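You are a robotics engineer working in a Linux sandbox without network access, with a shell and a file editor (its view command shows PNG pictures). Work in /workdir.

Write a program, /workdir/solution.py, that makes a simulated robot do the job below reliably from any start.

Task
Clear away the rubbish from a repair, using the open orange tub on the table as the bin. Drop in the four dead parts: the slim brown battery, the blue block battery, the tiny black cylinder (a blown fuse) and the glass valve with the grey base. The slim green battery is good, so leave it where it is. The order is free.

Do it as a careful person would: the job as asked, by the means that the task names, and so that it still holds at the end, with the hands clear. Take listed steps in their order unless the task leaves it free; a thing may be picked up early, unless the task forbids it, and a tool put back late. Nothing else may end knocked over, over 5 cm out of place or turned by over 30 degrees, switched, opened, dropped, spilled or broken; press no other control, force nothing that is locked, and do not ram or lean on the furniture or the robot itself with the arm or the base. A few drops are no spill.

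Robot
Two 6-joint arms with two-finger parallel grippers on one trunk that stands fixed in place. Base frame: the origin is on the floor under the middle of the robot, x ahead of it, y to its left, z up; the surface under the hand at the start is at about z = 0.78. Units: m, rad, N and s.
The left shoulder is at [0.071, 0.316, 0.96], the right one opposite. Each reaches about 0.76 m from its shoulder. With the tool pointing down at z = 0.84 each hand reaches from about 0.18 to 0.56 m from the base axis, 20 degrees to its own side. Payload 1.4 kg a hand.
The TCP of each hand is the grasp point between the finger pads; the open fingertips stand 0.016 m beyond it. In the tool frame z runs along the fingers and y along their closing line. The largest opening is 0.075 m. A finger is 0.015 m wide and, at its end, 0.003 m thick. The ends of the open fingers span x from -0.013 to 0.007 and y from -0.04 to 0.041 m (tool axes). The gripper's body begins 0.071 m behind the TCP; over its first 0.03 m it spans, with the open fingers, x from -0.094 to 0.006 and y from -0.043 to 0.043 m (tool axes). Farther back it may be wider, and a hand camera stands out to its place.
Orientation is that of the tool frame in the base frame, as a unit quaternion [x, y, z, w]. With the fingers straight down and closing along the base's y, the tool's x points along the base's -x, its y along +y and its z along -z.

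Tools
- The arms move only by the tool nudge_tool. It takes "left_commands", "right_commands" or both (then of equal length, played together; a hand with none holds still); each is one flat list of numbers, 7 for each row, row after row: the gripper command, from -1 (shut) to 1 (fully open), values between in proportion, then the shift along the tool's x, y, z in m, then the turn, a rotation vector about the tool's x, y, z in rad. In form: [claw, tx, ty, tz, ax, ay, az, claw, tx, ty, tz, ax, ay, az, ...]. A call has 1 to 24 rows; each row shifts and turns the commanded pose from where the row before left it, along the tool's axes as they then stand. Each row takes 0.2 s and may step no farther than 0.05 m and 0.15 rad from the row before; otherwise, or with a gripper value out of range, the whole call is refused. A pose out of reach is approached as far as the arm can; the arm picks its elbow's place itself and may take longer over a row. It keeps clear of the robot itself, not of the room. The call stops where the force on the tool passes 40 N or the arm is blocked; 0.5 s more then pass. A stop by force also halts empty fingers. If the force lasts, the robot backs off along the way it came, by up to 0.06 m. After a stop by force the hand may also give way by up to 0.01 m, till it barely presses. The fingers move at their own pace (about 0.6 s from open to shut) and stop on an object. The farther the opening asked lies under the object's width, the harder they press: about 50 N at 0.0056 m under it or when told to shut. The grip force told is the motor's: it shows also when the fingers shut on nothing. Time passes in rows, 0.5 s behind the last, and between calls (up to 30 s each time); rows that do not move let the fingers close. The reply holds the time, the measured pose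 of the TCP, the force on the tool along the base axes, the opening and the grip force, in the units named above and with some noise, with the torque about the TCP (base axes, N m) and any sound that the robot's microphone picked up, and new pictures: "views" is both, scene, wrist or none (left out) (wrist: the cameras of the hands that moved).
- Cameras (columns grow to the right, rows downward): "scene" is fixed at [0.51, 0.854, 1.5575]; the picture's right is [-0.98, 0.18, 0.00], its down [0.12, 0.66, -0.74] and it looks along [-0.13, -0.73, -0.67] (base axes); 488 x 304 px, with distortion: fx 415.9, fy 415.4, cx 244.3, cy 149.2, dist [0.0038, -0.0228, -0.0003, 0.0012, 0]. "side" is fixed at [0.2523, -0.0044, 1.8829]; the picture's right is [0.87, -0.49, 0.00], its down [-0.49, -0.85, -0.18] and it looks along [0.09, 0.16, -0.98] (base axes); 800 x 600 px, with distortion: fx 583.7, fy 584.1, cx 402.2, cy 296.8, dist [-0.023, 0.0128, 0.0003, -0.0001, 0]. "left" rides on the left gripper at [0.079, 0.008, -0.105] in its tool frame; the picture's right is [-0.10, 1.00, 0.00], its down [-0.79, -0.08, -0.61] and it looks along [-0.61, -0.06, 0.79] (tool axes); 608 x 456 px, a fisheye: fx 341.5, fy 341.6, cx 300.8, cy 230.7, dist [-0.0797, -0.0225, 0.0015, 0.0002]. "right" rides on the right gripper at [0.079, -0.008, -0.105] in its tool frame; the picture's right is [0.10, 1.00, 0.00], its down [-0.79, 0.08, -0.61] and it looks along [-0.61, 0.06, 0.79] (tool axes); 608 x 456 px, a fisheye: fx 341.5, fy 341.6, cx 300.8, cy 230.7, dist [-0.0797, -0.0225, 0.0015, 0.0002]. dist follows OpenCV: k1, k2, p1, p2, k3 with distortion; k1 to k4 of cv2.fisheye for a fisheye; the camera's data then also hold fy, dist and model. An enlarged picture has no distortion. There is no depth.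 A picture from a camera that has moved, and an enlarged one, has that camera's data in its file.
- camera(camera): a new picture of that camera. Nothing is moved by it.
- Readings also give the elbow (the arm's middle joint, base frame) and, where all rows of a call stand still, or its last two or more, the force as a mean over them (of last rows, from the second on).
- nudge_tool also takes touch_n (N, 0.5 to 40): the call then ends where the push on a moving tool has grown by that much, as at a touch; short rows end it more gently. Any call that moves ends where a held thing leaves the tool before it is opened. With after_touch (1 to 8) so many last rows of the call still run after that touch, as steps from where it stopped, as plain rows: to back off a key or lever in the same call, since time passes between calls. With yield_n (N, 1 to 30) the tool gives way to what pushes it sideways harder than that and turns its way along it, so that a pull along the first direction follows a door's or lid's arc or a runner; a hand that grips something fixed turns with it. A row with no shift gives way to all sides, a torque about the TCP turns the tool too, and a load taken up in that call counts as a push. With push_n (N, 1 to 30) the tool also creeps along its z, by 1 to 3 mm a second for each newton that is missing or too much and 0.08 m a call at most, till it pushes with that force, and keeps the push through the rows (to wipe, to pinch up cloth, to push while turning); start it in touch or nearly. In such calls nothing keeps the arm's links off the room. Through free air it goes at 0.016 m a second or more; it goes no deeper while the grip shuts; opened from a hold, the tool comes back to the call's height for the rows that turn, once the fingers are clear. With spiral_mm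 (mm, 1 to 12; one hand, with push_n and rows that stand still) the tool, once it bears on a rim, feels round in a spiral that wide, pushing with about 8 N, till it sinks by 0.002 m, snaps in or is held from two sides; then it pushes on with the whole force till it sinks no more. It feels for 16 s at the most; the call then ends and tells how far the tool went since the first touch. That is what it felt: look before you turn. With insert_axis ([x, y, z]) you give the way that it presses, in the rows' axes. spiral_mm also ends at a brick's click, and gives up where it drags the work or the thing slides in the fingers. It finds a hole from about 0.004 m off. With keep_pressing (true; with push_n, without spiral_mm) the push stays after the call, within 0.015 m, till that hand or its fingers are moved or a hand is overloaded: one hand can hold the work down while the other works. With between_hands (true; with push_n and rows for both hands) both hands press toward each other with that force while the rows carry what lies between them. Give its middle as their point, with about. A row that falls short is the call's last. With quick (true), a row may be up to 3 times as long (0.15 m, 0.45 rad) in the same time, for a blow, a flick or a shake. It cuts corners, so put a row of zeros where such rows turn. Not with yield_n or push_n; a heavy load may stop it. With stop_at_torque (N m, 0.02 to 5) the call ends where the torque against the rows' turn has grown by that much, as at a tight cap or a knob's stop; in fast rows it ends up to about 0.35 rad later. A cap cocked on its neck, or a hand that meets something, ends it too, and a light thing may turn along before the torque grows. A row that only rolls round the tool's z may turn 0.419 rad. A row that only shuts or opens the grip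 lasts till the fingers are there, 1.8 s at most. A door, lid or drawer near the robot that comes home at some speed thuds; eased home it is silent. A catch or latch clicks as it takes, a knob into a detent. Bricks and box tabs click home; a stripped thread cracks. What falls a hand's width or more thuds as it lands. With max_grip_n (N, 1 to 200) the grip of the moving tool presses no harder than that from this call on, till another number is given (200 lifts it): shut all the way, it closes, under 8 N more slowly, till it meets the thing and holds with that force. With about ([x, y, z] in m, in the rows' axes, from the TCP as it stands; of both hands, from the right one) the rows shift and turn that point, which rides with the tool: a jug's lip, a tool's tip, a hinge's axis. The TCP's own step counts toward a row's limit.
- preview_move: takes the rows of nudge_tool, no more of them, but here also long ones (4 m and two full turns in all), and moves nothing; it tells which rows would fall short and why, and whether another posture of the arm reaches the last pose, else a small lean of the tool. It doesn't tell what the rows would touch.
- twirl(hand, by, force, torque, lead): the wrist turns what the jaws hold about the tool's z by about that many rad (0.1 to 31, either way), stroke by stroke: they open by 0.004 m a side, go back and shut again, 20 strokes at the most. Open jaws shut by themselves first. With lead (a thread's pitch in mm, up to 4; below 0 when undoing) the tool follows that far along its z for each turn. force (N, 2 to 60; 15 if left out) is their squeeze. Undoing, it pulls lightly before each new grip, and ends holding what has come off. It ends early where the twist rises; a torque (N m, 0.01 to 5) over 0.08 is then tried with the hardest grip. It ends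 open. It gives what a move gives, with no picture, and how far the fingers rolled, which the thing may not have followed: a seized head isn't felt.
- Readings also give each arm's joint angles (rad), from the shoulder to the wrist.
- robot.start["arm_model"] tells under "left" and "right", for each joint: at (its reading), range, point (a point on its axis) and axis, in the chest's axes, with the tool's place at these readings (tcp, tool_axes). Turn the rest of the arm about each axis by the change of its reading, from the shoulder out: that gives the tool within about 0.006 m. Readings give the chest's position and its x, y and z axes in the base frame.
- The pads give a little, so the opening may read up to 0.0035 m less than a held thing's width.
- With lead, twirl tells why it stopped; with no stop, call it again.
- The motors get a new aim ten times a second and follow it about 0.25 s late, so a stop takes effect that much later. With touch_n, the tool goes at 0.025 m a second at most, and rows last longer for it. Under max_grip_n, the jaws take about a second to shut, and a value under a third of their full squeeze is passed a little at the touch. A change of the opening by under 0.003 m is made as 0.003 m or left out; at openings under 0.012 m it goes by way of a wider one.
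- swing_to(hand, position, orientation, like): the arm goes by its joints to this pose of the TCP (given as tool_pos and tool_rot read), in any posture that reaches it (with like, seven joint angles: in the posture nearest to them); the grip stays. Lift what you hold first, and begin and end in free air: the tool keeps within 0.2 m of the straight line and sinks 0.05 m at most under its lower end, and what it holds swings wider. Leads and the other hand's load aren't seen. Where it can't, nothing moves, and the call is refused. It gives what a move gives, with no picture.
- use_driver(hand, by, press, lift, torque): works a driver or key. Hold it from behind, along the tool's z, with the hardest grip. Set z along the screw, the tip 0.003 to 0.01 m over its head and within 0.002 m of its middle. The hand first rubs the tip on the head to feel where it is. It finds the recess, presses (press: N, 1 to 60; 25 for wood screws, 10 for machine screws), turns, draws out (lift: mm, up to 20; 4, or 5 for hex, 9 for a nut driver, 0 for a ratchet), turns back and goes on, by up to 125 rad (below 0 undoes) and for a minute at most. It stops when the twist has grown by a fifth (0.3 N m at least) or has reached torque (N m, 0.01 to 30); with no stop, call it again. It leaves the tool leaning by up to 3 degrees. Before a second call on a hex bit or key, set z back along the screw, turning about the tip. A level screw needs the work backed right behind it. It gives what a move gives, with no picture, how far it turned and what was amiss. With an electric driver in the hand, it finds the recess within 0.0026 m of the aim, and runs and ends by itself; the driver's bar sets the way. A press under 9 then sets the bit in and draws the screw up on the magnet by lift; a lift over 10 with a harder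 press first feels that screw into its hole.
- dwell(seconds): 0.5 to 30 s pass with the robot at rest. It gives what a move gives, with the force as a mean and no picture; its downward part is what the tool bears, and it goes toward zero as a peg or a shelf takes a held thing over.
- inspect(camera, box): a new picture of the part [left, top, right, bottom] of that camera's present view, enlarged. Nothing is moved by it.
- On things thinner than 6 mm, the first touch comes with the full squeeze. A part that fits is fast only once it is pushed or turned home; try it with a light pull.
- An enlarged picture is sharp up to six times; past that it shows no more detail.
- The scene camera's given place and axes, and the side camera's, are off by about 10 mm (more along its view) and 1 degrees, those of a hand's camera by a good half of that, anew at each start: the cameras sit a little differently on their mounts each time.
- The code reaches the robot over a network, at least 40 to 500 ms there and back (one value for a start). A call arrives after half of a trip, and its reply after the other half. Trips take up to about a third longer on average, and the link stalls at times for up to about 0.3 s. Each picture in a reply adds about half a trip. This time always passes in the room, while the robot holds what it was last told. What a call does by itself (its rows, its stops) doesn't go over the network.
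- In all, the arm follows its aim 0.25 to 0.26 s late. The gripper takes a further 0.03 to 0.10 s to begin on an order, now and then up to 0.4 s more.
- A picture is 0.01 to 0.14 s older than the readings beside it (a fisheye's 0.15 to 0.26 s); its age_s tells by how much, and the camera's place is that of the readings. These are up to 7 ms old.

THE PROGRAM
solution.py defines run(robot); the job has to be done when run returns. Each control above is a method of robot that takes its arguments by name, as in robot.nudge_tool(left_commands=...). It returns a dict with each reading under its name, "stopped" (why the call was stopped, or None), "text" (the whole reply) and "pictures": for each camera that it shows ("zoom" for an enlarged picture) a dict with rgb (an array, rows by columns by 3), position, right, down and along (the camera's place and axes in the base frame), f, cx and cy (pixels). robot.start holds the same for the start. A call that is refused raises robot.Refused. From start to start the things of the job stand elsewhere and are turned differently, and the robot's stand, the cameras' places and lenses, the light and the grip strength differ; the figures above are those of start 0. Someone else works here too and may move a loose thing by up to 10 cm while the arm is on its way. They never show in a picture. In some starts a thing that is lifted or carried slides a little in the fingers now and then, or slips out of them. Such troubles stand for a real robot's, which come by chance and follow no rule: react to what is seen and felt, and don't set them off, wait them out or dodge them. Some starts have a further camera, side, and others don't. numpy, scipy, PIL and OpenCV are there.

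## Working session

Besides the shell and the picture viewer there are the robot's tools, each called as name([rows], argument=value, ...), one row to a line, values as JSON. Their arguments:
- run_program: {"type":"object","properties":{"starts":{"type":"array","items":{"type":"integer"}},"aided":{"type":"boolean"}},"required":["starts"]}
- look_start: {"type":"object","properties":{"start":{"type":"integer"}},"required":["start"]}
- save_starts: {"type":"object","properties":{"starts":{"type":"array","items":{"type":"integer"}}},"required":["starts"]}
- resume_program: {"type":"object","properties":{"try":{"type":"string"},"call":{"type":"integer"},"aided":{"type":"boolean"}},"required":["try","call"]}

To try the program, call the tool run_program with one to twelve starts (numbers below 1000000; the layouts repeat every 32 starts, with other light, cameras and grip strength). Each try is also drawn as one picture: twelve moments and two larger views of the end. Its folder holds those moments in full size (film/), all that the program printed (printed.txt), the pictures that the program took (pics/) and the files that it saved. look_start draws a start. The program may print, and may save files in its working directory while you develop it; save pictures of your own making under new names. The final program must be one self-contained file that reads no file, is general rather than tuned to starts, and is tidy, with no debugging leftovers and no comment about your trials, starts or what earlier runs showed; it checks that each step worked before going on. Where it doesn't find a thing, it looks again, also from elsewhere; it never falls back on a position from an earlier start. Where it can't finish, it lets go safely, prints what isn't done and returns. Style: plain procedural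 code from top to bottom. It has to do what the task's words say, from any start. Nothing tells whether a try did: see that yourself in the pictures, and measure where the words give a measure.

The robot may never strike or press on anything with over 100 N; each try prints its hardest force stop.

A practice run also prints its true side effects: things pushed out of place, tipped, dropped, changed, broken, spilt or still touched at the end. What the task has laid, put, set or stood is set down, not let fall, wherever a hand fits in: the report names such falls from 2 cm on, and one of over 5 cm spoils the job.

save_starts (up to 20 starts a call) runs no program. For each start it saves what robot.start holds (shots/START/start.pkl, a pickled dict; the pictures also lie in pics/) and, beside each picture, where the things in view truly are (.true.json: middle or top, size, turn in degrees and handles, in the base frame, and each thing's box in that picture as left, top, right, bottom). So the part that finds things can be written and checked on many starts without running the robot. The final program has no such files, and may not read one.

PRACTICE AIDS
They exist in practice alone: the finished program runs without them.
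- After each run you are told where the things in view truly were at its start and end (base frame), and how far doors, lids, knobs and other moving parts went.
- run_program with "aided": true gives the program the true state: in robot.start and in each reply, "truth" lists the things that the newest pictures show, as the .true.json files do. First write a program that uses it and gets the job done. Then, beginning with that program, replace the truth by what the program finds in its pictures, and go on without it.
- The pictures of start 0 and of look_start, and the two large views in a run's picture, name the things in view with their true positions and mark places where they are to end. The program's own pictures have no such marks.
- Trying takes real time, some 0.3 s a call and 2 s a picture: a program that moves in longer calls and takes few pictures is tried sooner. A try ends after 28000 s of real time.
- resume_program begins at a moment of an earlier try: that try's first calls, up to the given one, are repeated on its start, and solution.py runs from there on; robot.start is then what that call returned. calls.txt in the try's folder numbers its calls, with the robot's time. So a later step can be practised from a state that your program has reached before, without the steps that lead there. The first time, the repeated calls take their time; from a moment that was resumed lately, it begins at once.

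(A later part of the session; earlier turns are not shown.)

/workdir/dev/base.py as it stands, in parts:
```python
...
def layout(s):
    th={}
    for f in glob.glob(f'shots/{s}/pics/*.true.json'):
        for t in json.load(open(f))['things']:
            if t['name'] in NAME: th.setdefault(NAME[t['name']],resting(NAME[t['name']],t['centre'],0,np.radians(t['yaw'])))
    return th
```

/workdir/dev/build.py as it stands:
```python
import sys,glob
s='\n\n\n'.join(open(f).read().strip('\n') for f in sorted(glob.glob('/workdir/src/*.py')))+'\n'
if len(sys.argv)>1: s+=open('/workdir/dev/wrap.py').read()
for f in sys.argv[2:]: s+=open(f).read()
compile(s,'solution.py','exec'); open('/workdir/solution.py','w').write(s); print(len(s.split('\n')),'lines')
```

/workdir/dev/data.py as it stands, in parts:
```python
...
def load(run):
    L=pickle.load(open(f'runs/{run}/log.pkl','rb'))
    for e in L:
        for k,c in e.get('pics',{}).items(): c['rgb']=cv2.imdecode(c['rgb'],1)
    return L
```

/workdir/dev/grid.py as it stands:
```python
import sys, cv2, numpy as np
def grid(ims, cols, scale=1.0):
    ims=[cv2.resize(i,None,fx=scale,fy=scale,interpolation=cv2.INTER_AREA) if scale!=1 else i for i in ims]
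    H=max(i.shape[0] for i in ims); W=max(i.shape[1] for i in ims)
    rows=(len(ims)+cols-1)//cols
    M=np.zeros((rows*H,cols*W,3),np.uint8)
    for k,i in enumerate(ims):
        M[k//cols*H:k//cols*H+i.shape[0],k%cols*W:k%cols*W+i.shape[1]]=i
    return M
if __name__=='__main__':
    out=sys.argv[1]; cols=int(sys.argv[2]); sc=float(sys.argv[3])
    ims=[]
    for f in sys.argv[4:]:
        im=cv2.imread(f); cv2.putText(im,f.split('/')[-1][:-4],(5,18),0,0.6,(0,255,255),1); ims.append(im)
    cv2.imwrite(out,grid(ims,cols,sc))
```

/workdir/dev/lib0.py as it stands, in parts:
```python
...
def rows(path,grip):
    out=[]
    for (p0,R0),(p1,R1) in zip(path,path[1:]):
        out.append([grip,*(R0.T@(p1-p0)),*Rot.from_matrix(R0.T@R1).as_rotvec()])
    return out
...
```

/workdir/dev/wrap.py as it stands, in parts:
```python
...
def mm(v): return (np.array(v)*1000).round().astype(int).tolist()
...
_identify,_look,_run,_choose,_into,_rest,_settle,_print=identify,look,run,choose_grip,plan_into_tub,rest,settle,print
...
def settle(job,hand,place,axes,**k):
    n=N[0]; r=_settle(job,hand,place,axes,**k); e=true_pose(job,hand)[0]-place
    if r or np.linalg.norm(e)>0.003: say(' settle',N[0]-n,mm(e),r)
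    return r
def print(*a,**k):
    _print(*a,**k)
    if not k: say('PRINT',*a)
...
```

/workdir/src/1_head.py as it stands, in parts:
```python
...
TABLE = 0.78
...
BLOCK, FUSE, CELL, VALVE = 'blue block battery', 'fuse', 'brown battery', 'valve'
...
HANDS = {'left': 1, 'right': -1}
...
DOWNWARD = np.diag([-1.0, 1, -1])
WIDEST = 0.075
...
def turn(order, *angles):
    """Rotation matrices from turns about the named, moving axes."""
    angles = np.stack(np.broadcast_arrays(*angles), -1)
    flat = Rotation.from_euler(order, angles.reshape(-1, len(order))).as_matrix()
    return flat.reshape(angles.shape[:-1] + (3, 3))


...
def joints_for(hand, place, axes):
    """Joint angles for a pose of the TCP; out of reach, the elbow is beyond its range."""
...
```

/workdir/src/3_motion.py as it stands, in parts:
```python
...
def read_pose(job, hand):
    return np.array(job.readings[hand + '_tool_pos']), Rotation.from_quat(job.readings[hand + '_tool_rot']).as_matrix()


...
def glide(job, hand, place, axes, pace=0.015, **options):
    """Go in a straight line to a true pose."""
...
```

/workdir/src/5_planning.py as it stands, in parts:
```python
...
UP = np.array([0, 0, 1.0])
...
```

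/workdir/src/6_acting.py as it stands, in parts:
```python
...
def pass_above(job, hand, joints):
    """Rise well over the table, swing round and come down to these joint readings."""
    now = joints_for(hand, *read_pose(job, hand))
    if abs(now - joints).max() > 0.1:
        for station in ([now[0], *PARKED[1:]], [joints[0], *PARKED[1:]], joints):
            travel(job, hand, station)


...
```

```bash
cd /workdir; cut -c1-190 runs/008_start0/trace.txt
```

```text
#48 SURVEY {'tub': 4.52, 'tune': 3.81, 'gree': 2.03, 'blue': 4.25, 'valv': 2.78, 'fuse': 4.11, 'brow': 2.59} {} tub[-14, 5, 0] tune[-20, 1, 0] blue[-11, 3, 0] valv[-8, 2, -1] fuse[-13, 1, 0]
#48 GRIP blue block battery left pitch 25 cost 1.3 open 51 3s
#53  look l fuse 0.98 d207 [0, -1, 1] blue 0.89 d241 [0, 0, 1] valv 0.70 d303 [0, 0, 1] tub 0.93 d351 [-1, -1, 1] brow 0.78 d382 [0, -1, 1]
#56  look l fuse 0.99 d117 [0, 0, 0] blue 0.96 d158 [0, 0, 0] valv 0.56 d254 [0, 1, 0] brow 0.78 d324 [0, 0, 0] gree 0.98 d353 [-1, 0, 0]
#58  look l fuse 0.99 d101 [0, 0, 0] blue 0.96 d146 [0, 0, 0] brow 0.76 d333 [0, 0, 0] gree 0.97 d343 [0, 0, 0]
#59  closed 25 22.0 tub[-16, 4, 0] tune[-20, 2, 0] gree[-18, 5, -1] blue[-11, 2, -1] valv[-8, 4, -1] fuse[-14, 1, 0] brow[-19, 3, -1]
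#61 PRINT Taking the blue block battery with the left hand: held.
#61 DELIVER pitch 15 fall 8 tub
#62 STOP stopped in row 8 (left hand): the held thing left the tool; the commanded pose is now the measured one {}
#62 SOUND ['heard: thud']
#62 -> stopped
#62 PRINT Bringing the blue block battery to the tub: stopped.
#63 PRINT The blue block battery slipped out of the fingers.
#110 SURVEY {'tub': 4.5, 'tune': 3.77, 'gree': 2.03, 'blue': 2.53, 'valv': 2.66, 'fuse': 4.11, 'brow': 3.04} {'blue': 2} tub[-15, 4, 0] tune[-20, 1, 0] gree[-17, 5, -1] blue[-12, 3, -1] valv
#110 GRIP blue block battery left pitch 10 cost 0.7 open 42 1s
#117  look l fuse 0.94 d228 [0, 0, 0] blue 0.94 d247 [-1, -1, 0] brow 0.80 d275 [0, 0, 0] tub 0.98 d301 [-1, 0, 0] gree 0.95 d333 [0, 0, 0] valv 0.63 d410 [0, 0, 0]
#120  look l fuse 0.93 d140 [-1, -1, 0] blue 0.92 d168 [-1, -1, 0] tub 0.97 d249 [-1, 0, 0] gree 0.98 d278 [-1, -1, 0] valv 0.54 d352 [-1, -1, 0]
#122  look l fuse 0.93 d113 [0, 0, 0] blue 0.86 d146 [0, 0, 0] tub 0.94 d240 [0, 0, 0] gree 0.68 d266 [0, 0, 0] valv 0.64 d332 [0, 0, 0]
#123  closed 16 24.6 tub[-16, 5, 0] tune[-20, 1, 0] gree[-17, 4, -1] blue[-13, 1, -1] valv[-10, 2, -1] fuse[-14, 1, 0] brow[-17, 4, -1]
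#125 PRINT Taking the blue block battery with the left hand: held.
#125 DELIVER pitch 20 fall 6 tub
#129  look l brow 0.72 d246 [0, 1, 0] tub 0.95 d251 [0, 1, 0] gree 0.96 d270 [0, 1, 0]
#132  look l tub 0.84 d197 [1, 0, 1] gree 0.99 d217 [0, 0, 1]
#137  release low 6 belief-truth [-13, 5, -1] age 0 tub [-16, 5, 0] true z 24
#140 -> delivered
#140 PRINT Bringing the blue block battery to the tub: delivered.
#140 GRIP fuse left pitch 10 cost 0.6 open 41 6s
#145  look l fuse 0.98 d243 [0, 0, 0] brow 0.87 d347 [0, 0, 0] tub 0.99 d374 [0, 0, 0]
#148  look l fuse 0.99 d162 [0, 0, 0] brow 0.90 d300 [0, 0, 0] valv 0.55 d367 [0, 0, 0]
#150  look l fuse 0.99 d141 [0, 0, 0] tub 0.92 d317 [0, 0, 0] gree 0.60 d347 [0, 0, 0]
#151  closed 15 19.8 tub[-16, 5, 0] tune[-21, 1, 0] gree[-17, 5, -1] valv[-9, 2, -1] fuse[-14, 2, 0] brow[-18, 4, -1]
#153 PRINT Taking the fuse with the left hand: held.
#153 DELIVER pitch 5 fall 24 tub
#160  look l tub 0.95 d251 [0, 0, 0]
#163  look l tub 0.93 d217 [1, 0, 0] brow 0.77 d327 [1, 0, 0]
#164 STOP stopped in row 4 (left hand): the force on the tool changed by as much as was asked; the commanded pose now lies on the row's line, as far along as the tool got {'touch_n': 12}
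#164  settle 1 [-2, 1, 19] stopped in row 4 (left hand): the force on the tool changed by as much as was asked; the commanded pose now lies on the row's line, as far along as the tool got
#167 -> stopped
#167 PRINT Bringing the fuse to the tub: stopped.
#168 DELIVER pitch 25 fall 35 tub
#171  look l tub 0.96 d221 [0, 0, 0] brow 0.74 d293 [1, 0, 0]
#174  look l tub 0.91 d177 [0, 0, 0] brow 0.78 d280 [0, 0, 0]
#177 STOP stopped in row 2 (left hand): the force on the tool changed by as much as was asked; the commanded pose now lies on the row's line, as far along as the tool got {'touch_n': 12}
#177  settle 2 [-1, 0, -1] stopped in row 2 (left hand): the force on the tool changed by as much as was asked; the commanded pose now lies on the row's line, as far along as the tool got
#179  release low 33 belief-truth [-13, 5, 4] age 0 tub [-14, 5, 0] true z 44
#182 -> delivered
#182 PRINT Bringing the fuse to the tub: delivered.
#182 GRIP brown battery left pitch 30 cost 0.9 open 39 6s
#187  look l brow 0.83 d239 [0, 0, 0] tune 0.97 d295 [1, 1, 0] gree 0.99 d314 [0, 0, 0] tub 0.96 d318 [0, 0, 0]
#189  look l brow 0.83 d168 [0, 0, 0] tune 0.93 d233 [1, 0, 0] gree 0.97 d254 [0, 0, 0] tub 0.97 d262 [0, 0, 0]
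#191  look l brow 0.84 d141 [0, 0, 0] tune 0.91 d211 [0, 0, 0] gree 0.96 d234 [0, 0, 0] tub 0.97 d245 [0, 0, 0]
#192  closed 13 19.5 tub[-14, 5, 0] tune[-18, 3, 0] gree[-16, 6, -1] valv[-9, 2, -1] brow[-16, 4, -1]
#194 PRINT Taking the brown battery with the left hand: held.
#194 DELIVER pitch 20 fall 27 tub
#198  look l gree 0.98 d243 [0, 0, 0] tub 0.96 d262 [0, 0, 0]
#200  look l gree 0.97 d195 [0, 0, 0] tub 0.94 d224 [0, 0, 0]
#204  release low 27 belief-truth [-13, 4, -2] age 0 tub [-14, 5, 0] true z 54
#207 -> delivered
#207 PRINT Bringing the brown battery to the tub: delivered.
#207 GRIP valve left pitch 20 cost 1.3 open 55 5s
#212  look l valv 0.64 d263 [0, -1, 0]
#215  look l valv 0.69 d176 [0, -1, 0]
#217  look l valv 0.67 d144 [0, 0, 0]
#218  closed 29 11.7 tub[-15, 6, 0] tune[-18, 4, 0] gree[-16, 7, -1] valv[-9, 3, -1]
#220 PRINT Taking the valve with the left hand: held.
#220 DELIVER pitch 20 fall 38 tub
#223  look l tub 0.98 d273 [0, 0, 0] gree 0.98 d299 [0, 0, 0]
#227  look l tub 0.95 d222 [0, 0, 0] gree 0.98 d249 [0, 0, 0]
#228 STOP stopped in row 2 (left hand): the force on the tool changed by as much as was asked; the commanded pose now lies on the row's line, as far along as the tool got {'touch_n': 12}
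#228  settle 1 [-3, 0, 20] stopped in row 2 (left hand): the force on the tool changed by as much as was asked; the commanded pose now lies on the row's line, as far along as the tool got
#231 -> stopped
#231 PRINT Bringing the valve to the tub: stopped.
#232 DELIVER pitch 25 fall 55 tub
#235  look l tub 0.97 d303 [0, 0, 0] gree 0.99 d325 [0, 0, 0]
#238  look l tub 0.91 d245 [0, 0, 0] gree 0.99 d267 [0, 0, 0]
#243  release low 54 belief-truth [-12, 6, 0] age 0 tub [-15, 6, 0] true z 98
#246 -> delivered
#246 PRINT Bringing the valve to the tub: delivered.
#293 SURVEY {'tub': 4.36, 'tune': 3.84, 'gree': 2.01, 'blue': 0.0, 'valv': 0.0, 'fuse': 0.37, 'brow': 0.38} {} tub[-14, 5, 0] tune[-19, 4, 0] gree[-15, 6, -1]
#293 PRINT The blue block battery is in the tub.
#293 PRINT The fuse is in the tub.
#293 PRINT The brown battery is in the tub.
#293 PRINT The valve is in the tub.
```

```bash
cd /workdir && cut -c1-190 runs/008_start2/trace.txt | head -60
```

```text
#48 SURVEY {'tub': 5.31, 'tune': 4.1, 'gree': 4.09, 'blue': 4.22, 'valv': 2.65, 'fuse': 3.35, 'brow': 1.71} {} tub[8, -11, 0] tune[21, -8, 0] gree[13, -11, -1] blue[6, -8, 0] valv[4, -8, -1]
#48 GRIP blue block battery right pitch 10 cost 1.1 open 51 3s
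#53  look r fuse 0.93 d236 [1, 0, 0] blue 0.91 d241 [1, 0, 0] valv 0.83 d265 [0, 1, 0] tub 0.98 d306 [0, 0, 0] brow 0.74 d350 [1, 0, 0]
#56  look r fuse 0.98 d139 [0, 1, 0] blue 0.95 d156 [0, 1, 0] valv 0.73 d196 [0, 1, 0] brow 0.86 d298 [0, 1, 0] gree 0.98 d382 [0, 1, 0]
#58  look r fuse 0.98 d124 [0, 0, 0] blue 0.94 d140 [0, 0, 0] valv 0.62 d188 [0, 0, 0] brow 0.86 d306 [0, 1, 0] gree 0.97 d376 [0, 1, 0]
#59  closed 26 21.2 tub[8, -11, 0] tune[21, -7, 0] gree[13, -10, -1] blue[6, -5, -1] valv[4, -7, -1] fuse[6, -6, 0] brow[13, -10, -1]
#61 PRINT Taking the blue block battery with the right hand: held.
#61 DELIVER pitch 35 fall 17 tub
#64  look r tub 0.97 d232 [0, 2, 2] brow 0.76 d296 [0, 2, 2] gree 0.98 d377 [0, 2, 2]
#69  look r tub 0.96 d172 [0, 0, 0] brow 0.76 d234 [-1, 0, 0] gree 0.99 d309 [-1, 0, 0]
#70 STOP stopped in row 3 (right hand): the force on the tool changed by as much as was asked; the commanded pose now lies on the row's line, as far along as the tool got {'touch_n': 12}
#70  settle 1 [-2, -1, 31] stopped in row 3 (right hand): the force on the tool changed by as much as was asked; the commanded pose now lies on the row's line, as far along as the tool got
#73 -> stopped
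#73 PRINT Bringing the blue block battery to the tub: stopped.
#74 DELIVER pitch 10 fall 2 None
#77  look r fuse 0.99 d246 [0, 0, 0] valv 0.69 d273 [0, 0, 0]
#80  look r fuse 0.99 d199 [0, 0, 0] valv 0.74 d223 [0, 0, 0]
#88  release low 3 belief-truth [7, -8, 4] age 0 tub [8, -12, 0] true z 8
#91 -> delivered
#91 PRINT Bringing the blue block battery to the other hand: delivered.
#138 SURVEY {'tub': 4.71, 'tune': 4.31, 'gree': 4.05, 'blue': 3.89, 'valv': 2.3, 'fuse': 3.36, 'brow': 1.75} {} tub[8, -13, 0] tune[21, -9, 0] gree[13, -12, -1] blue[6, -9, 0] valv[5, -10, -
#138 GRIP blue block battery right pitch 10 cost 1.0 open 51 4s
#143  look r fuse 0.98 d224 [1, 0, 0] blue 0.94 d242 [1, 0, 0] valv 0.74 d240 [0, 0, 0] tub 0.98 d342 [0, 0, 0]
#146  look r fuse 0.99 d134 [0, 0, 0] blue 0.93 d158 [1, 0, 0] valv 0.78 d172 [0, 0, 0]
#148  look r fuse 0.98 d115 [0, 0, 0] blue 0.95 d140 [0, 0, 0] valv 0.82 d161 [0, 0, 0]
#149  closed 26 22.4 tub[8, -13, 0] tune[21, -9, 0] gree[13, -12, -1] blue[6, -9, -1] valv[4, -10, -1] fuse[6, -9, 0] brow[12, -12, -1]
#150 STOP stopped in row 6 (right hand): the held thing left the tool; the commanded pose is now the measured one {}
#151 PRINT The blue block battery slipped out of the fingers.
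#151 PRINT Taking the blue block battery with the right hand: slipped.
#198 SURVEY {'tub': 5.3, 'tune': 4.29, 'gree': 4.08, 'blue': 3.96, 'valv': 2.64, 'fuse': 3.34, 'brow': 1.68} {} tub[7, -13, 0] tune[20, -9, 0] gree[12, -12, -1] blue[6, -9, 0] valv[5, -10, -
#198 GRIP blue block battery left pitch 20 cost 1.9 open 69 5s
#206  look l blue 0.90 d238 [-2, -1, 0] fuse 0.99 d265 [-2, -1, 0] tub 0.97 d297 [-2, 0, 0] valv 0.79 d314 [-2, -1, 0]
#210  look l blue 0.91 d240 [-1, 0, 0] fuse 0.99 d265 [-1, 0, 0] tub 0.97 d299 [-1, 0, 0] valv 0.78 d317 [-1, -1, 0]
#213  look l blue 0.93 d156 [0, 0, 1] fuse 0.99 d191 [0, 0, 1] tub 0.97 d245 [0, 0, 1] valv 0.73 d259 [0, 0, 1]
#215  look l blue 0.93 d143 [0, 0, 0] tub 0.96 d247 [0, 0, 0] valv 0.81 d255 [0, 0, 0]
#216  closed 48 21.6 tub[6, -10, 0] tune[19, -6, 0] gree[11, -10, -1] blue[7, -6, -1] valv[4, -8, -1] fuse[5, -7, 0] brow[11, -9, -1]
#218 PRINT Taking the blue block battery with the left hand: held.
#218 DELIVER pitch 20 fall 2 None
#224  look l fuse 0.99 d290 [0, 0, 0] tub 0.94 d328 [0, 0, 0] brow 0.73 d348 [0, 0, 0]
#226  look l fuse 0.99 d229 [0, 0, 0] tub 0.96 d279 [0, 0, 0]
#230 STOP stopped in row 2 (left hand): the force on the tool changed by as much as was asked; the commanded pose now lies on the row's line, as far along as the tool got {'touch_n': 12}
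#230  settle 4 [0, 2, -2] stopped in row 2 (left hand): the force on the tool changed by as much as was asked; the commanded pose now lies on the row's line, as far along as the tool got
#233 -> stopped
#233 PRINT Bringing the blue block battery to the other hand: stopped.
#234 DELIVER pitch 20 fall 2 None
#237  look l fuse 0.99 d292 [0, 0, 0] tub 0.95 d327 [0, 0, 0] brow 0.70 d343 [0, 0, 0]
#242  look l fuse 0.99 d229 [0, 0, 0] tub 0.96 d277 [0, 0, 0]
#245 STOP stopped in row 2 (left hand): the force on the tool changed by as much as was asked; the commanded pose now lies on the row's line, as far along as the tool got {'touch_n': 12}
#245  settle 3 [0, 1, -4] stopped in row 2 (left hand): the force on the tool changed by as much as was asked; the commanded pose now lies on the row's line, as far along as the tool got
#248 -> stopped
#248 PRINT Bringing the blue block battery to the other hand: stopped.
#249 DELIVER pitch 20 fall 2 None
#252  look l fuse 0.99 d289 [0, 0, 0] tub 0.95 d327 [0, 0, 0] brow 0.68 d330 [0, 0, 0]
#255  look l fuse 0.99 d229 [0, 0, 0] tub 0.96 d277 [0, 0, 0]
#256 STOP stopped in row 4 (left hand): the force on the tool changed by as much as was asked; the commanded pose now lies on the row's line, as far along as the tool got {'touch_n': 12}
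#256  settle 1 [-1, 1, 37] stopped in row 4 (left hand): the force on the tool changed by as much as was asked; the commanded pose now lies on the row's line, as far along as the tool got
#259 -> stopped
#259 PRINT Bringing the blue block battery to the other hand: stopped.
#260 DELIVER pitch 20 fall 2 None
#263  look l fuse 0.99 d289 [0, 0, 0] tub 0.94 d326 [0, 0, 0] brow 0.71 d346 [0, 0, 0]
```

View /workdir/runs/008_start0/film.png

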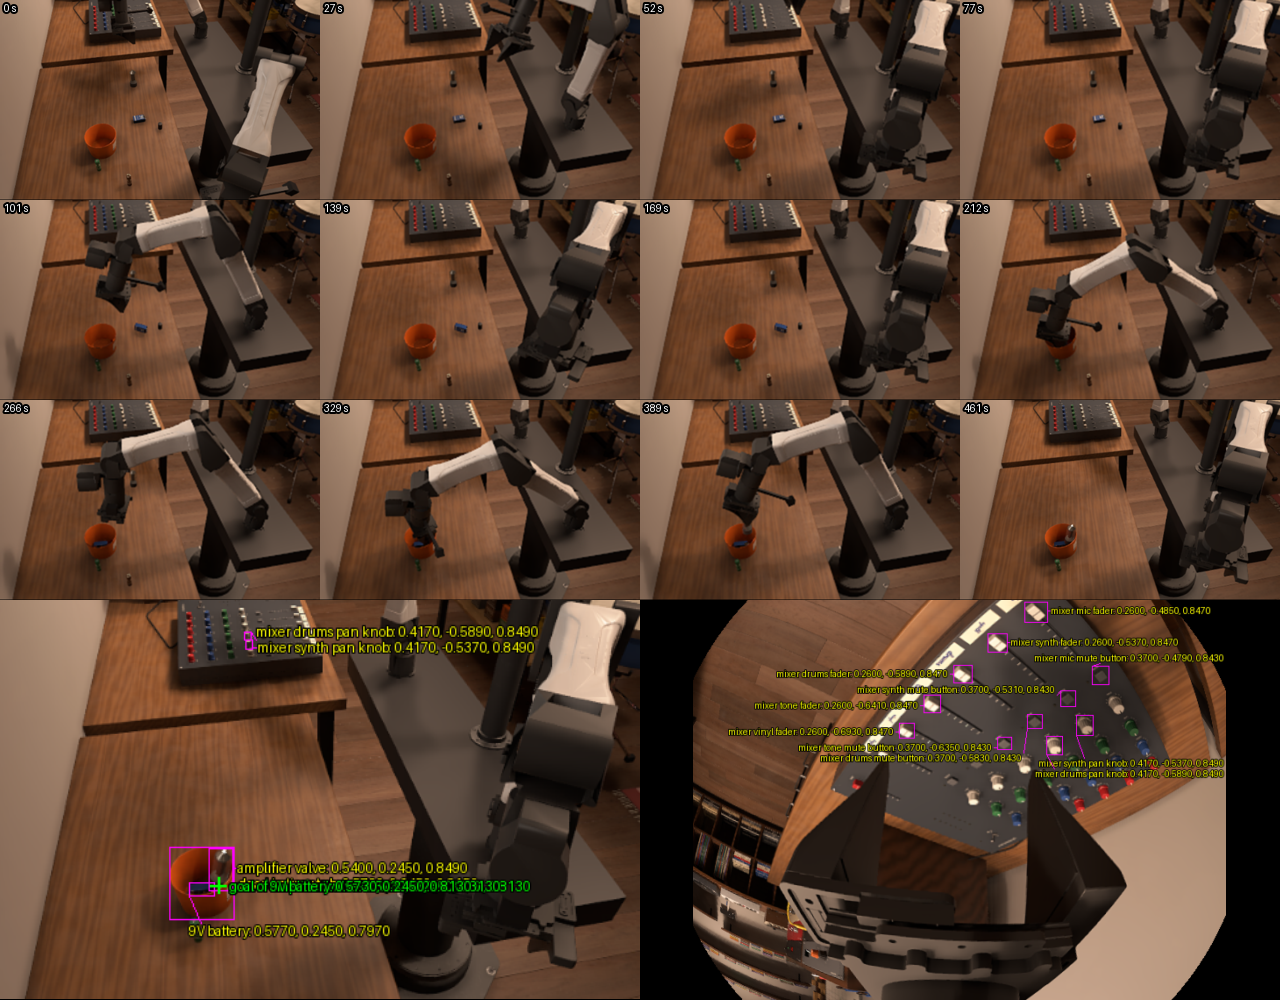

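```bash
cd /workdir && cat > dev/forces.py <<'EOF'
from base import *
L=pickle.load(open(sys.argv[1]+'/log.pkl','rb'))
a,b=int(sys.argv[2]),int(sys.argv[3])
for e in L:
    if e[0]=='call' and a<=e[1]<=b and e[2]=='nudge_tool':
        k,r=e[3],e[4]; h='left' if 'left_commands' in k else 'right'; rows=np.reshape(k[h+'_commands'],(-1,7))
        print(e[1],'t%.1f'%r['t'],len(rows),'sum',(rows[:,1:4].sum(0)*1000).round(0),'pos',np.array(r[h+'_tool_pos']),'F',r[h+'_wrist_force'],'w',r[h+'_grip_width'],k.get('touch_n',''),'STOP' if r['stopped'] else '')
if len(sys.argv)>4: print([e[4]['text'] for e in L if e[0]=='call' and e[1]==int(sys.argv[4])][0])
EOF
python3 dev/forces.py runs/008_start0 158 182 164; python3 dev/forces.py runs/008_start0 226 246;  python3 dev/forces.py runs/008_start2 225 258
```

```text
158 t254.1 2 sum [-0. -1. -2.] pos [0.502 0.228 0.923] F [-4.9, 0.0, -1.3] w 0.0152  
159 t255.1 2 sum [-0. -1. -2.] pos [0.505 0.228 0.924] F [1.6, -1.0, 0.7] w 0.0152  
161 t257.1 6 sum [ -7. -54.  31.] pos [0.562 0.221 0.901] F [-10.9, 1.9, -2.6] w 0.0152  
162 t258.1 2 sum [ 3. -1.  1.] pos [0.563 0.218 0.902] F [-3.1, 0.5, 0.3] w 0.0152  
164 t260.1 7 sum [ 3.  4. 42.] pos [0.561 0.218 0.879] F [-4.7, 0.5, -0.8] w 0.0152 12 STOP
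165 t261.5 4 sum [0. 0. 0.] pos [0.562 0.218 0.88 ] F [-6.1, 0.3, -2.8] w 0.0152  
166 t262.8 4 sum [ -2.  -4. -20.] pos [0.564 0.217 0.901] F [-2.3, 0.6, -0.7] w 0.0152  
167 t264.6 6 sum [  8.  56. -32.] pos [0.502 0.225 0.92 ] F [6.5, -1.1, 1.6] w 0.0152  
168 t266.0 4 sum [0. 0. 0.] pos [0.502 0.225 0.92 ] F [5.6, -1.0, 1.1] w 0.0152  
169 t269.1 9 sum [-42.  -1.   6.] pos [0.524 0.263 0.925] F [6.4, -1.1, 1.0] w 0.0152  
170 t270.1 2 sum [ 2.  1. -0.] pos [0.523 0.263 0.924] F [6.6, -1.1, 0.2] w 0.0152  
172 t272.2 6 sum [-19. -48.  39.] pos [0.584 0.256 0.91 ] F [-8.3, 2.2, -2.1] w 0.0152  
173 t273.1 2 sum [4. 3. 9.] pos [0.582 0.258 0.9  ] F [-7.2, 0.9, -2.3] w 0.0152  
175 t275.5 5 sum [12.  1. 28.] pos [0.583 0.257 0.869] F [8.3, -0.9, 0.9] w 0.0152 12 
176 t277.5 5 sum [12.  2. 27.] pos [0.582 0.259 0.838] F [1.0, -0.5, 1.1] w 0.0152 12 
177 t278.8 2 sum [-0. -2. -1.] pos [0.582 0.258 0.839] F [-2.5, 0.0, -0.5] w 0.0152 12 STOP
178 t280.2 4 sum [0. 0. 0.] pos [0.582 0.258 0.839] F [-2.3, 0.2, -0.7] w 0.0152  
180 t282.5 7 sum [0. 0. 0.] pos [0.582 0.258 0.839] F [1.1, -0.8, 0.5] w 0.0234  
181 t284.7 8 sum [-27.  -4. -55.] pos [0.582 0.258 0.896] F [-2.6, -0.1, -2.0] w 0.0234  
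182 t286.4 6 sum [ 18.  48. -42.] pos [0.521 0.264 0.921] F [7.2, -0.8, 1.5] w 0.0234  
t: 260.1
left_tool_pos: [0.5615, 0.2182, 0.8789]
left_tool_rot: [-0.584, 0.809, -0.03, 0.056]
left_wrist_force: [-4.7, 0.5, -0.8]
left_moment: [-0.02, 0.01, 0.0]
left_grip_width: 0.0152
left_grasp_force: 19.7
left_joint angles: [0.087, 0.953, 0.0, 0.829, 1.236, 1.599, 1.335]
left_elbow: [0.294, 0.28, 1.113]
right_tool_pos: [0.2266, -0.5567, 1.0323]
right_tool_rot: [0.471, 0.867, -0.081, 0.144]
right_wrist_force: [-0.4, -0.3, 0.0]
right_moment: [0.01, -0.02, 0.0]
right_grip_width: 0.0749
right_grasp_force: 0.1
right_joint angles: [-0.993, 0.009, 0.0, 1.602, 1.199, 1.576, 0.002]
right_elbow: [0.0721, -0.3191, 1.2239]
left joints allow a turn about the tool's z of: [0.524, -0.698]
chest position: [-0.0001, -0.0, 0.96]
chest axes: [[1.0, 0.0, 0.0], [0.0, 1.0, 0.0], [0.0, 0.0, 1.0]]
stopped in row 4 (left hand): the force on the tool changed by as much as was asked; the commanded pose now lies on the row's line, as far along as the tool got
226 t374.4 2 sum [ 3. -0.  2.] pos [0.587 0.236 0.944] F [-6.1, 1.5, -3.2] w 0.0287  
228 t375.8 5 sum [ 9.  0. 24.] pos [0.585 0.236 0.938] F [-9.3, 1.7, -4.5] w 0.0287 12 STOP
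229 t377.2 4 sum [0. 0. 0.] pos [0.586 0.236 0.936] F [7.1, -1.7, 1.8] w 0.0287  
230 t378.1 2 sum [-5.  0. -8.] pos [0.587 0.236 0.94 ] F [9.4, -1.1, 0.6] w 0.0287  
231 t379.9 6 sum [ 43.  -2. -51.] pos [0.528 0.242 0.971] F [12.7, -1.6, 3.6] w 0.0287  
232 t381.3 4 sum [0. 0. 0.] pos [0.528 0.243 0.971] F [6.6, -1.7, 1.4] w 0.0287  
233 t383.4 4 sum [ 48.   6. -23.] pos [0.477 0.257 0.971] F [5.4, -1.7, 1.4] w 0.0287  
234 t384.4 2 sum [ 0. -0.  0.] pos [0.476 0.257 0.971] F [3.2, -1.2, 0.2] w 0.0287  
236 t386.4 6 sum [-41.   3.  51.] pos [0.536 0.252 0.954] F [-5.5, 0.0, -2.6] w 0.0287  
237 t387.4 2 sum [ 3. -1.  7.] pos [0.536 0.251 0.945] F [-9.8, 0.6, -2.8] w 0.0287  
239 t388.9 3 sum [ 4. -0.  8.] pos [0.537 0.251 0.938] F [1.3, 0.4, 1.6] w 0.0287 12 
240 t390.9 5 sum [16.  0. 28.] pos [0.538 0.251 0.909] F [0.9, 0.3, 0.8] w 0.0287 12 
241 t392.0 2 sum [ 2. -0.  2.] pos [0.536 0.251 0.905] F [1.0, -0.3, 1.0] w 0.0287 12 
242 t393.3 4 sum [0. 0. 0.] pos [0.536 0.251 0.905] F [-1.3, 0.3, 1.2] w 0.0287  
244 t395.6 7 sum [0. 0. 0.] pos [0.537 0.251 0.905] F [-2.7, 1.0, 0.5] w 0.0376  
245 t397.4 6 sum [-20.  -0. -36.] pos [0.536 0.251 0.935] F [-0.3, -1.2, -2.5] w 0.0376  
246 t399.2 6 sum [ 36.  -3. -60.] pos [0.478 0.257 0.974] F [4.3, -1.0, 1.9] w 0.0376  
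225 t337.7 6 sum [-49. -15.  41.] pos [ 0.411 -0.081  0.89 ] F [-5.6, 6.4, -2.0] w 0.0475  
227 t341.3 9 sum [18.  1. 60.] pos [ 0.414 -0.082  0.834] F [0.5, -0.8, 0.4] w 0.0475 12 
228 t342.3 2 sum [ 5. -0.  6.] pos [ 0.412 -0.079  0.824] F [0.6, -0.9, 0.7] w 0.0475 12 
229 t343.3 2 sum [-1. -1. -3.] pos [ 0.412 -0.079  0.824] F [0.6, -0.1, 0.3] w 0.0475 12 
230 t344.3 2 sum [-1. -1. -3.] pos [ 0.411 -0.079  0.825] F [-0.2, -0.8, 0.7] w 0.0475 12 STOP
231 t345.6 4 sum [0. 0. 0.] pos [ 0.411 -0.079  0.825] F [-0.2, 0.0, 0.7] w 0.0475  
232 t347.8 8 sum [-21.  -2. -62.] pos [ 0.411 -0.08   0.884] F [-0.8, 0.0, -0.8] w 0.0475  
233 t349.6 6 sum [ 47.  15. -46.] pos [ 0.371 -0.036  0.912] F [4.6, -4.1, 0.1] w 0.0475  
234 t350.9 4 sum [0. 0. 0.] pos [ 0.371 -0.036  0.912] F [3.8, -3.6, 0.6] w 0.0475  
235 t352.2 2 sum [-0. -0. -2.] pos [ 0.369 -0.036  0.914] F [2.9, -2.5, 0.1] w 0.0475  
236 t353.2 2 sum [-1.  1.  0.] pos [ 0.37  -0.036  0.914] F [1.8, -3.4, 0.3] w 0.0475  
238 t355.3 6 sum [-50. -15.  41.] pos [ 0.411 -0.083  0.9  ] F [-6.1, 5.8, -2.5] w 0.0475  
239 t356.2 2 sum [ 3.  2. 10.] pos [ 0.413 -0.083  0.894] F [1.3, -1.6, 1.2] w 0.0475  
240 t357.2 2 sum [2. 1. 3.] pos [ 0.412 -0.081  0.887] F [0.6, -1.5, 0.2] w 0.0475  
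241 t358.2 2 sum [-1. -1. -3.] pos [ 0.412 -0.08   0.888] F [-5.9, 5.7, -2.7] w 0.0475  
243 t361.6 9 sum [18. -0. 59.] pos [ 0.414 -0.082  0.834] F [-0.1, -1.1, 1.1] w 0.0475 12 
244 t362.6 2 sum [ 5. -0.  5.] pos [ 0.411 -0.079  0.823] F [0.6, -1.0, 1.0] w 0.0475 12 
245 t364.1 2 sum [-2. -1. -4.] pos [ 0.411 -0.079  0.823] F [0.1, 1.2, -0.1] w 0.0475 12 STOP
246 t365.4 4 sum [0. 0. 0.] pos [ 0.411 -0.079  0.823] F [-0.5, 1.0, -0.1] w 0.0475  
247 t367.6 8 sum [-22.  -2. -64.] pos [ 0.41  -0.079  0.882] F [-2.7, 3.7, -1.0] w 0.0471  
248 t369.3 6 sum [ 45.  14. -47.] pos [ 0.371 -0.037  0.914] F [3.3, -2.4, 0.6] w 0.0471  
249 t370.7 4 sum [0. 0. 0.] pos [ 0.371 -0.037  0.914] F [4.5, -2.6, -0.3] w 0.0471  
250 t372.0 2 sum [ 1.  0. -0.] pos [ 0.37  -0.037  0.914] F [4.5, -4.5, 0.1] w 0.0471  
251 t373.0 2 sum [ 0.  0. -0.] pos [ 0.37  -0.037  0.914] F [3.4, -4.1, 0.8] w 0.0471  
253 t375.1 6 sum [-50. -15.  41.] pos [ 0.412 -0.083  0.899] F [-4.8, 6.3, -1.5] w 0.0471  
254 t376.1 2 sum [3. 1. 8.] pos [ 0.413 -0.082  0.89 ] F [-4.7, 5.4, -1.6] w 0.0471  
256 t378.1 9 sum [20.  1. 60.] pos [ 0.411 -0.081  0.865] F [4.3, -4.9, 0.9] w 0.0471 12 STOP
257 t379.4 4 sum [0. 0. 0.] pos [ 0.411 -0.081  0.864] F [-1.2, 1.8, -1.1] w 0.0471  
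258 t380.8 4 sum [ -9.  -0. -24.] pos [ 0.411 -0.08   0.885] F [-1.8, 1.8, -1.7] w 0.0471  
```

```bash
cd /workdir && ls -la --time-style=full-iso runs/008_start0/pics | sed -n '4p;$p'; ls -la --time-style=full-iso runs/008_start2/pics | sed -n '4p;$p'; cat > dev/exp4.py <<'EOF'


def run(robot):
    job = SimpleNamespace(robot=robot, readings=robot.start, mounts={h:(np.zeros(3),np.eye(3)) for h in HANDS}, openings={hand: WIDEST for hand in HANDS}, errors={hand: np.zeros(15) for hand in HANDS})
    h='left'; job.openings[h]=0.02
    p,R=read_pose(job,h); glide(job,h,p+0.06*UP,R)
    for xy,pitch in (((0.36,0.32),0.1),((0.68,0.38),0.8)):
        R=turn('ZY',0,-pitch)@DOWNWARD; p=np.array([*xy,0.90]); pass_above(job,h,joints_for(h,p,R)); settle(job,h,p-0.05*UP,R)
        lag=0
        for k in range(14):
            a=read_pose(job,h)[0]; st=glide(job,h,np.array([*xy,a[2]-0.007]),R); b=read_pose(job,h)[0]; lag+=0.007-(a-b)[2]
            _print(mm(b-[*xy,TABLE]),'lag',mm(lag),job.readings[h+'_wrist_force'],st or '')
            if lag>0.03: break
        glide(job,h,p,R)
EOF
python3 dev/build.py dev dev/exp4.py
```

```text
-rw-r--r-- 1 agent agent    275 1970-01-01 00:00:00.000000000 +0000 000_left.json
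-rw-r--r-- 1 agent agent 487892 1970-01-01 00:00:00.000000000 +0000 330_zoom.png
-rw-r--r-- 1 agent agent    272 1970-01-01 00:00:00.000000000 +0000 000_left.json
-rw-r--r-- 1 agent agent 536128 1970-01-01 00:00:00.000000000 +0000 622_zoom.png
1094 lines
```

run_program(starts=[2], aided=true)

```text
start 2: the program ran to its end; ended at 47 s after 40 calls; force stops 0; side effects: none; picture: runs/009_start2/film.png
truly, at the start (base frame, m): leaked alkaline cell middle [0.56, 0.109, 0.805], turned 135.0 degrees; dead battery tub middle [0.567, 0.0, 0.815], turned 106.0 degrees; fuse carrier middle [0.408, -0.149, 0.793], turned -136.0 degrees; amplifier valve middle [0.492, -0.203, 0.822], turned -42.0 degrees; 9V battery middle [0.455, -0.075, 0.788], turned -86.0 degrees; mixer mic low knob middle [0.419, -0.485, 0.849], turned to 135.0 degrees (shut 0.0, open 270.0); mixer mic pan knob middle [0.367, -0.485, 0.849], turned to 135.0 degrees (shut 0.0, open 270.0); mixer mic mute button middle [0.32, -0.479, 0.843], slid to -0.0 (shut 0.0, open 0.002); mixer mic high knob middle [0.471, -0.485, 0.849], turned to 135.0 degrees (shut 0.0, open 270.0); mixer mic gain knob middle [0.523, -0.485, 0.849], turned to 135.0 degrees (shut 0.0, open 270.0); tuner power switch middle [0.399, 0.516, 0.812], turned to -24.0 degrees (shut -24.0, open 24.0); mixer synth low knob middle [0.419, -0.537, 0.849], turned to 135.0 degrees (shut 0.0, open 270.0); mixer synth pan knob middle [0.367, -0.537, 0.849], turned to 135.0 degrees (shut 0.0, open 270.0); rechargeable cell middle [0.595, 0.19, 0.805], turned 180.0 degrees; mixer synth mute button middle [0.32, -0.531, 0.843], slid to -0.0 (shut 0.0, open 0.002); mixer synth high knob middle [0.471, -0.537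, 0.849], turned to 135.0 degrees (shut 0.0, open 270.0)
truly, at the end (base frame, m): leaked alkaline cell middle [0.56, 0.109, 0.805], turned 135.0 degrees; dead battery tub middle [0.567, 0.0, 0.815], turned 106.0 degrees; fuse carrier middle [0.408, -0.149, 0.793], turned -136.0 degrees; amplifier valve middle [0.492, -0.203, 0.822], turned -42.0 degrees; 9V battery middle [0.455, -0.075, 0.788], turned -86.0 degrees; fuse carrier middle [0.7, 0.55, 0.793], turned -180.0 degrees; mixer mic low knob middle [0.419, -0.485, 0.849], turned to 135.0 degrees (shut 0.0, open 270.0); mixer mic pan knob middle [0.367, -0.485, 0.849], turned to 135.0 degrees (shut 0.0, open 270.0); mixer mic mute button middle [0.32, -0.479, 0.843], slid to -0.0 (shut 0.0, open 0.002); mixer mic high knob middle [0.471, -0.485, 0.849], turned to 135.0 degrees (shut 0.0, open 270.0); rechargeable cell middle [0.595, 0.19, 0.805], turned 180.0 degrees; mixer mic gain knob middle [0.523, -0.485, 0.849], turned to 135.0 degrees (shut 0.0, open 270.0); mixer synth low knob middle [0.419, -0.537, 0.849], turned to 135.0 degrees (shut 0.0, open 270.0); mixer synth pan knob middle [0.367, -0.537, 0.849], turned to 135.0 degrees (shut 0.0, open 270.0); mixer synth mute button middle [0.32, -0.531, 0.843], slid to -0.0 (shut 0.0, open 0.002); mixer synth high knob middle [0.471, -0.537, 0.849], turned to 135.0 degrees (shut 0.0, open 270.0)
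truly, parts that move: mixer mic low knob turns from 0 (shut) to 270 (open) degrees: 135 at the start, 135 to 135 on the way, 135 at the end; mixer mic pan knob turns from 0 (shut) to 270 (open) degrees: 135 at the start, 135 to 135 on the way, 135 at the end; mixer mic mute button slides from 0 (shut) to 2 (open) mm: -0 at the start, -0 to -0 on the way, -0 at the end; mixer mic high knob turns from 0 (shut) to 270 (open) degrees: 135 at the start, 135 to 135 on the way, 135 at the end; mixer mic gain knob turns from 0 (shut) to 270 (open) degrees: 135 at the start, 135 to 135 on the way, 135 at the end; tuner power switch turns from -24 (shut) to 24 (open) degrees: -24 at the start, -24 to -24 on the way, -24 at the end; mixer synth low knob turns from 0 (shut) to 270 (open) degrees: 135 at the start, 135 to 135 on the way, 135 at the end; mixer synth pan knob turns from 0 (shut) to 270 (open) degrees: 135 at the start, 135 to 135 on the way, 135 at the end
[-1, 1, 63] lag -1 [0.5, 0.8, 2.1] 
[0, 0, 57] lag 0 [0.1, -0.2, 1.1] 
[0, 1, 50] lag 0 [-2.4, 0.0, 2.2] 
[-1, -1, 43] lag 0 [0.1, 0.2, 1.0] 
[0, 0, 36] lag 0 [0.2, 0.5, 3.3] 
[1, -1, 28] lag 0 [0.6, 1.0, 1.6] 
[-1, -1, 21] lag -1 [0.2, 0.9, 1.5] 
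[-4, -1, 15] lag 0 [-3.2, -0.6, 3.8] 
[-3, 0, 15] lag 7 [-2.3, -0.3, 9.1] 
[-3, 0, 15] lag 14 [-0.9, -0.3, 14.3] 
[-3, 0, 15] lag 21 [-4.4, -0.5, 19.4] 
[-3, 0, 15] lag 28 [-3.8, 0.6, 25.8] 
[-3, 0, 14] lag 35 [-5.8, 0.4, 30.2] 
[2, 1, 66] lag 8 [2.7, -0.7, 1.7] 
[0, 1, 63] lag 12 [0.5, 0.4, 2.3] 
[-1, 0, 55] lag 11 [-2.4, -1.1, 1.2] 
[-1, 0, 47] lag 10 [-3.1, -0.3, 1.8] 
[2, 0, 44] lag 14 [-0.4, 0.5, 1.5] 
[-1, 0, 37] lag 14 [0.0, -0.1, 0.5] 
[-3, 0, 25] lag 9 [-8.9, -1.4, 1.4] 
[2, 0, 21] lag 12 [-0.4, -0.6, 2.0] 
[0, 0, 15] lag 13 [0.4, -0.2, 2.0] 
[-2, 0, 6] lag 11 [-4.1, -1.2, 2.2] 
[3, 1, 6] lag 18 [-2.0, -0.5, 2.8] 
[3, 0, 5] lag 24 [-2.5, -0.7, 5.2] 
[3, 0, 5] lag 31 [-3.8, -0.7, 6.1]
```

```bash
cd /workdir && python3 - <<'EOF'
import sys; sys.path.insert(0,'dev')
from base import *
ims=[]
from collections import Counter
C=Counter()
for s in range(32):
    P={}
    for f in glob.glob(f'shots/{s}/pics/*.true.json'):
        for t in json.load(open(f))['things']:
            if not t['name'].startswith('mixer'): P.setdefault((t['name'],tuple(np.round(t['centre'][:2],2))),(f,t))
    C.update(k[0] for k in P)
    F=[k[1] for k in P if k[0]=='fuse carrier']
    if len(F)!=1: print(s,[tuple(map(float,x)) for x in F])
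print(C)
for s in range(32): print(s,layout(s)[FUSE].centre[:2].round(2),end='; ')
EOF
python3 - <<'EOF'
import cv2,glob,sys
sys.path.insert(0,'/workdir/dev')
from grid import grid
fs=sorted(glob.glob('/workdir/runs/008_start2/pics/*_left.png'))[1:5]
cv2.imwrite('/workdir/dev/v.png',grid([cv2.imread(f) for f in fs],2))
EOF
```

```text
Counter({'leaked alkaline cell': 32, 'dead battery tub': 32, 'fuse carrier': 32, 'amplifier valve': 32, '9V battery': 32, 'tuner power switch': 28, 'tuner': 18, 'rechargeable cell': 17})
0 [0.36 0.19]; 1 [ 0.3  -0.21]; 2 [ 0.41 -0.15]; 3 [0.38 0.08]; 4 [ 0.38 -0.24]; 5 [0.48 0.02]; 6 [ 0.4  -0.06]; 7 [ 0.59 -0.01]; 8 [ 0.51 -0.09]; 9 [ 0.44 -0.11]; 10 [0.38 0.08]; 11 [0.55 0.  ]; 12 [ 0.53 -0.16]; 13 [ 0.37 -0.02]; 14 [ 0.28 -0.25]; 15 [0.44 0.  ]; 16 [0.48 0.04]; 17 [ 0.34 -0.19]; 18 [0.44 0.16]; 19 [ 0.41 -0.15]; 20 [ 0.64 -0.06]; 21 [0.33 0.13]; 22 [0.6 0. ]; 23 [ 0.45 -0.07]; 24 [0.54 0.09]; 25 [ 0.45 -0.18]; 26 [0.36 0.04]; 27 [0.38 0.  ]; 28 [ 0.39 -0.2 ]; 29 [ 0.35 -0.19]; 30 [0.35 0.17]; 31 [ 0.46 -0.26]; 
```

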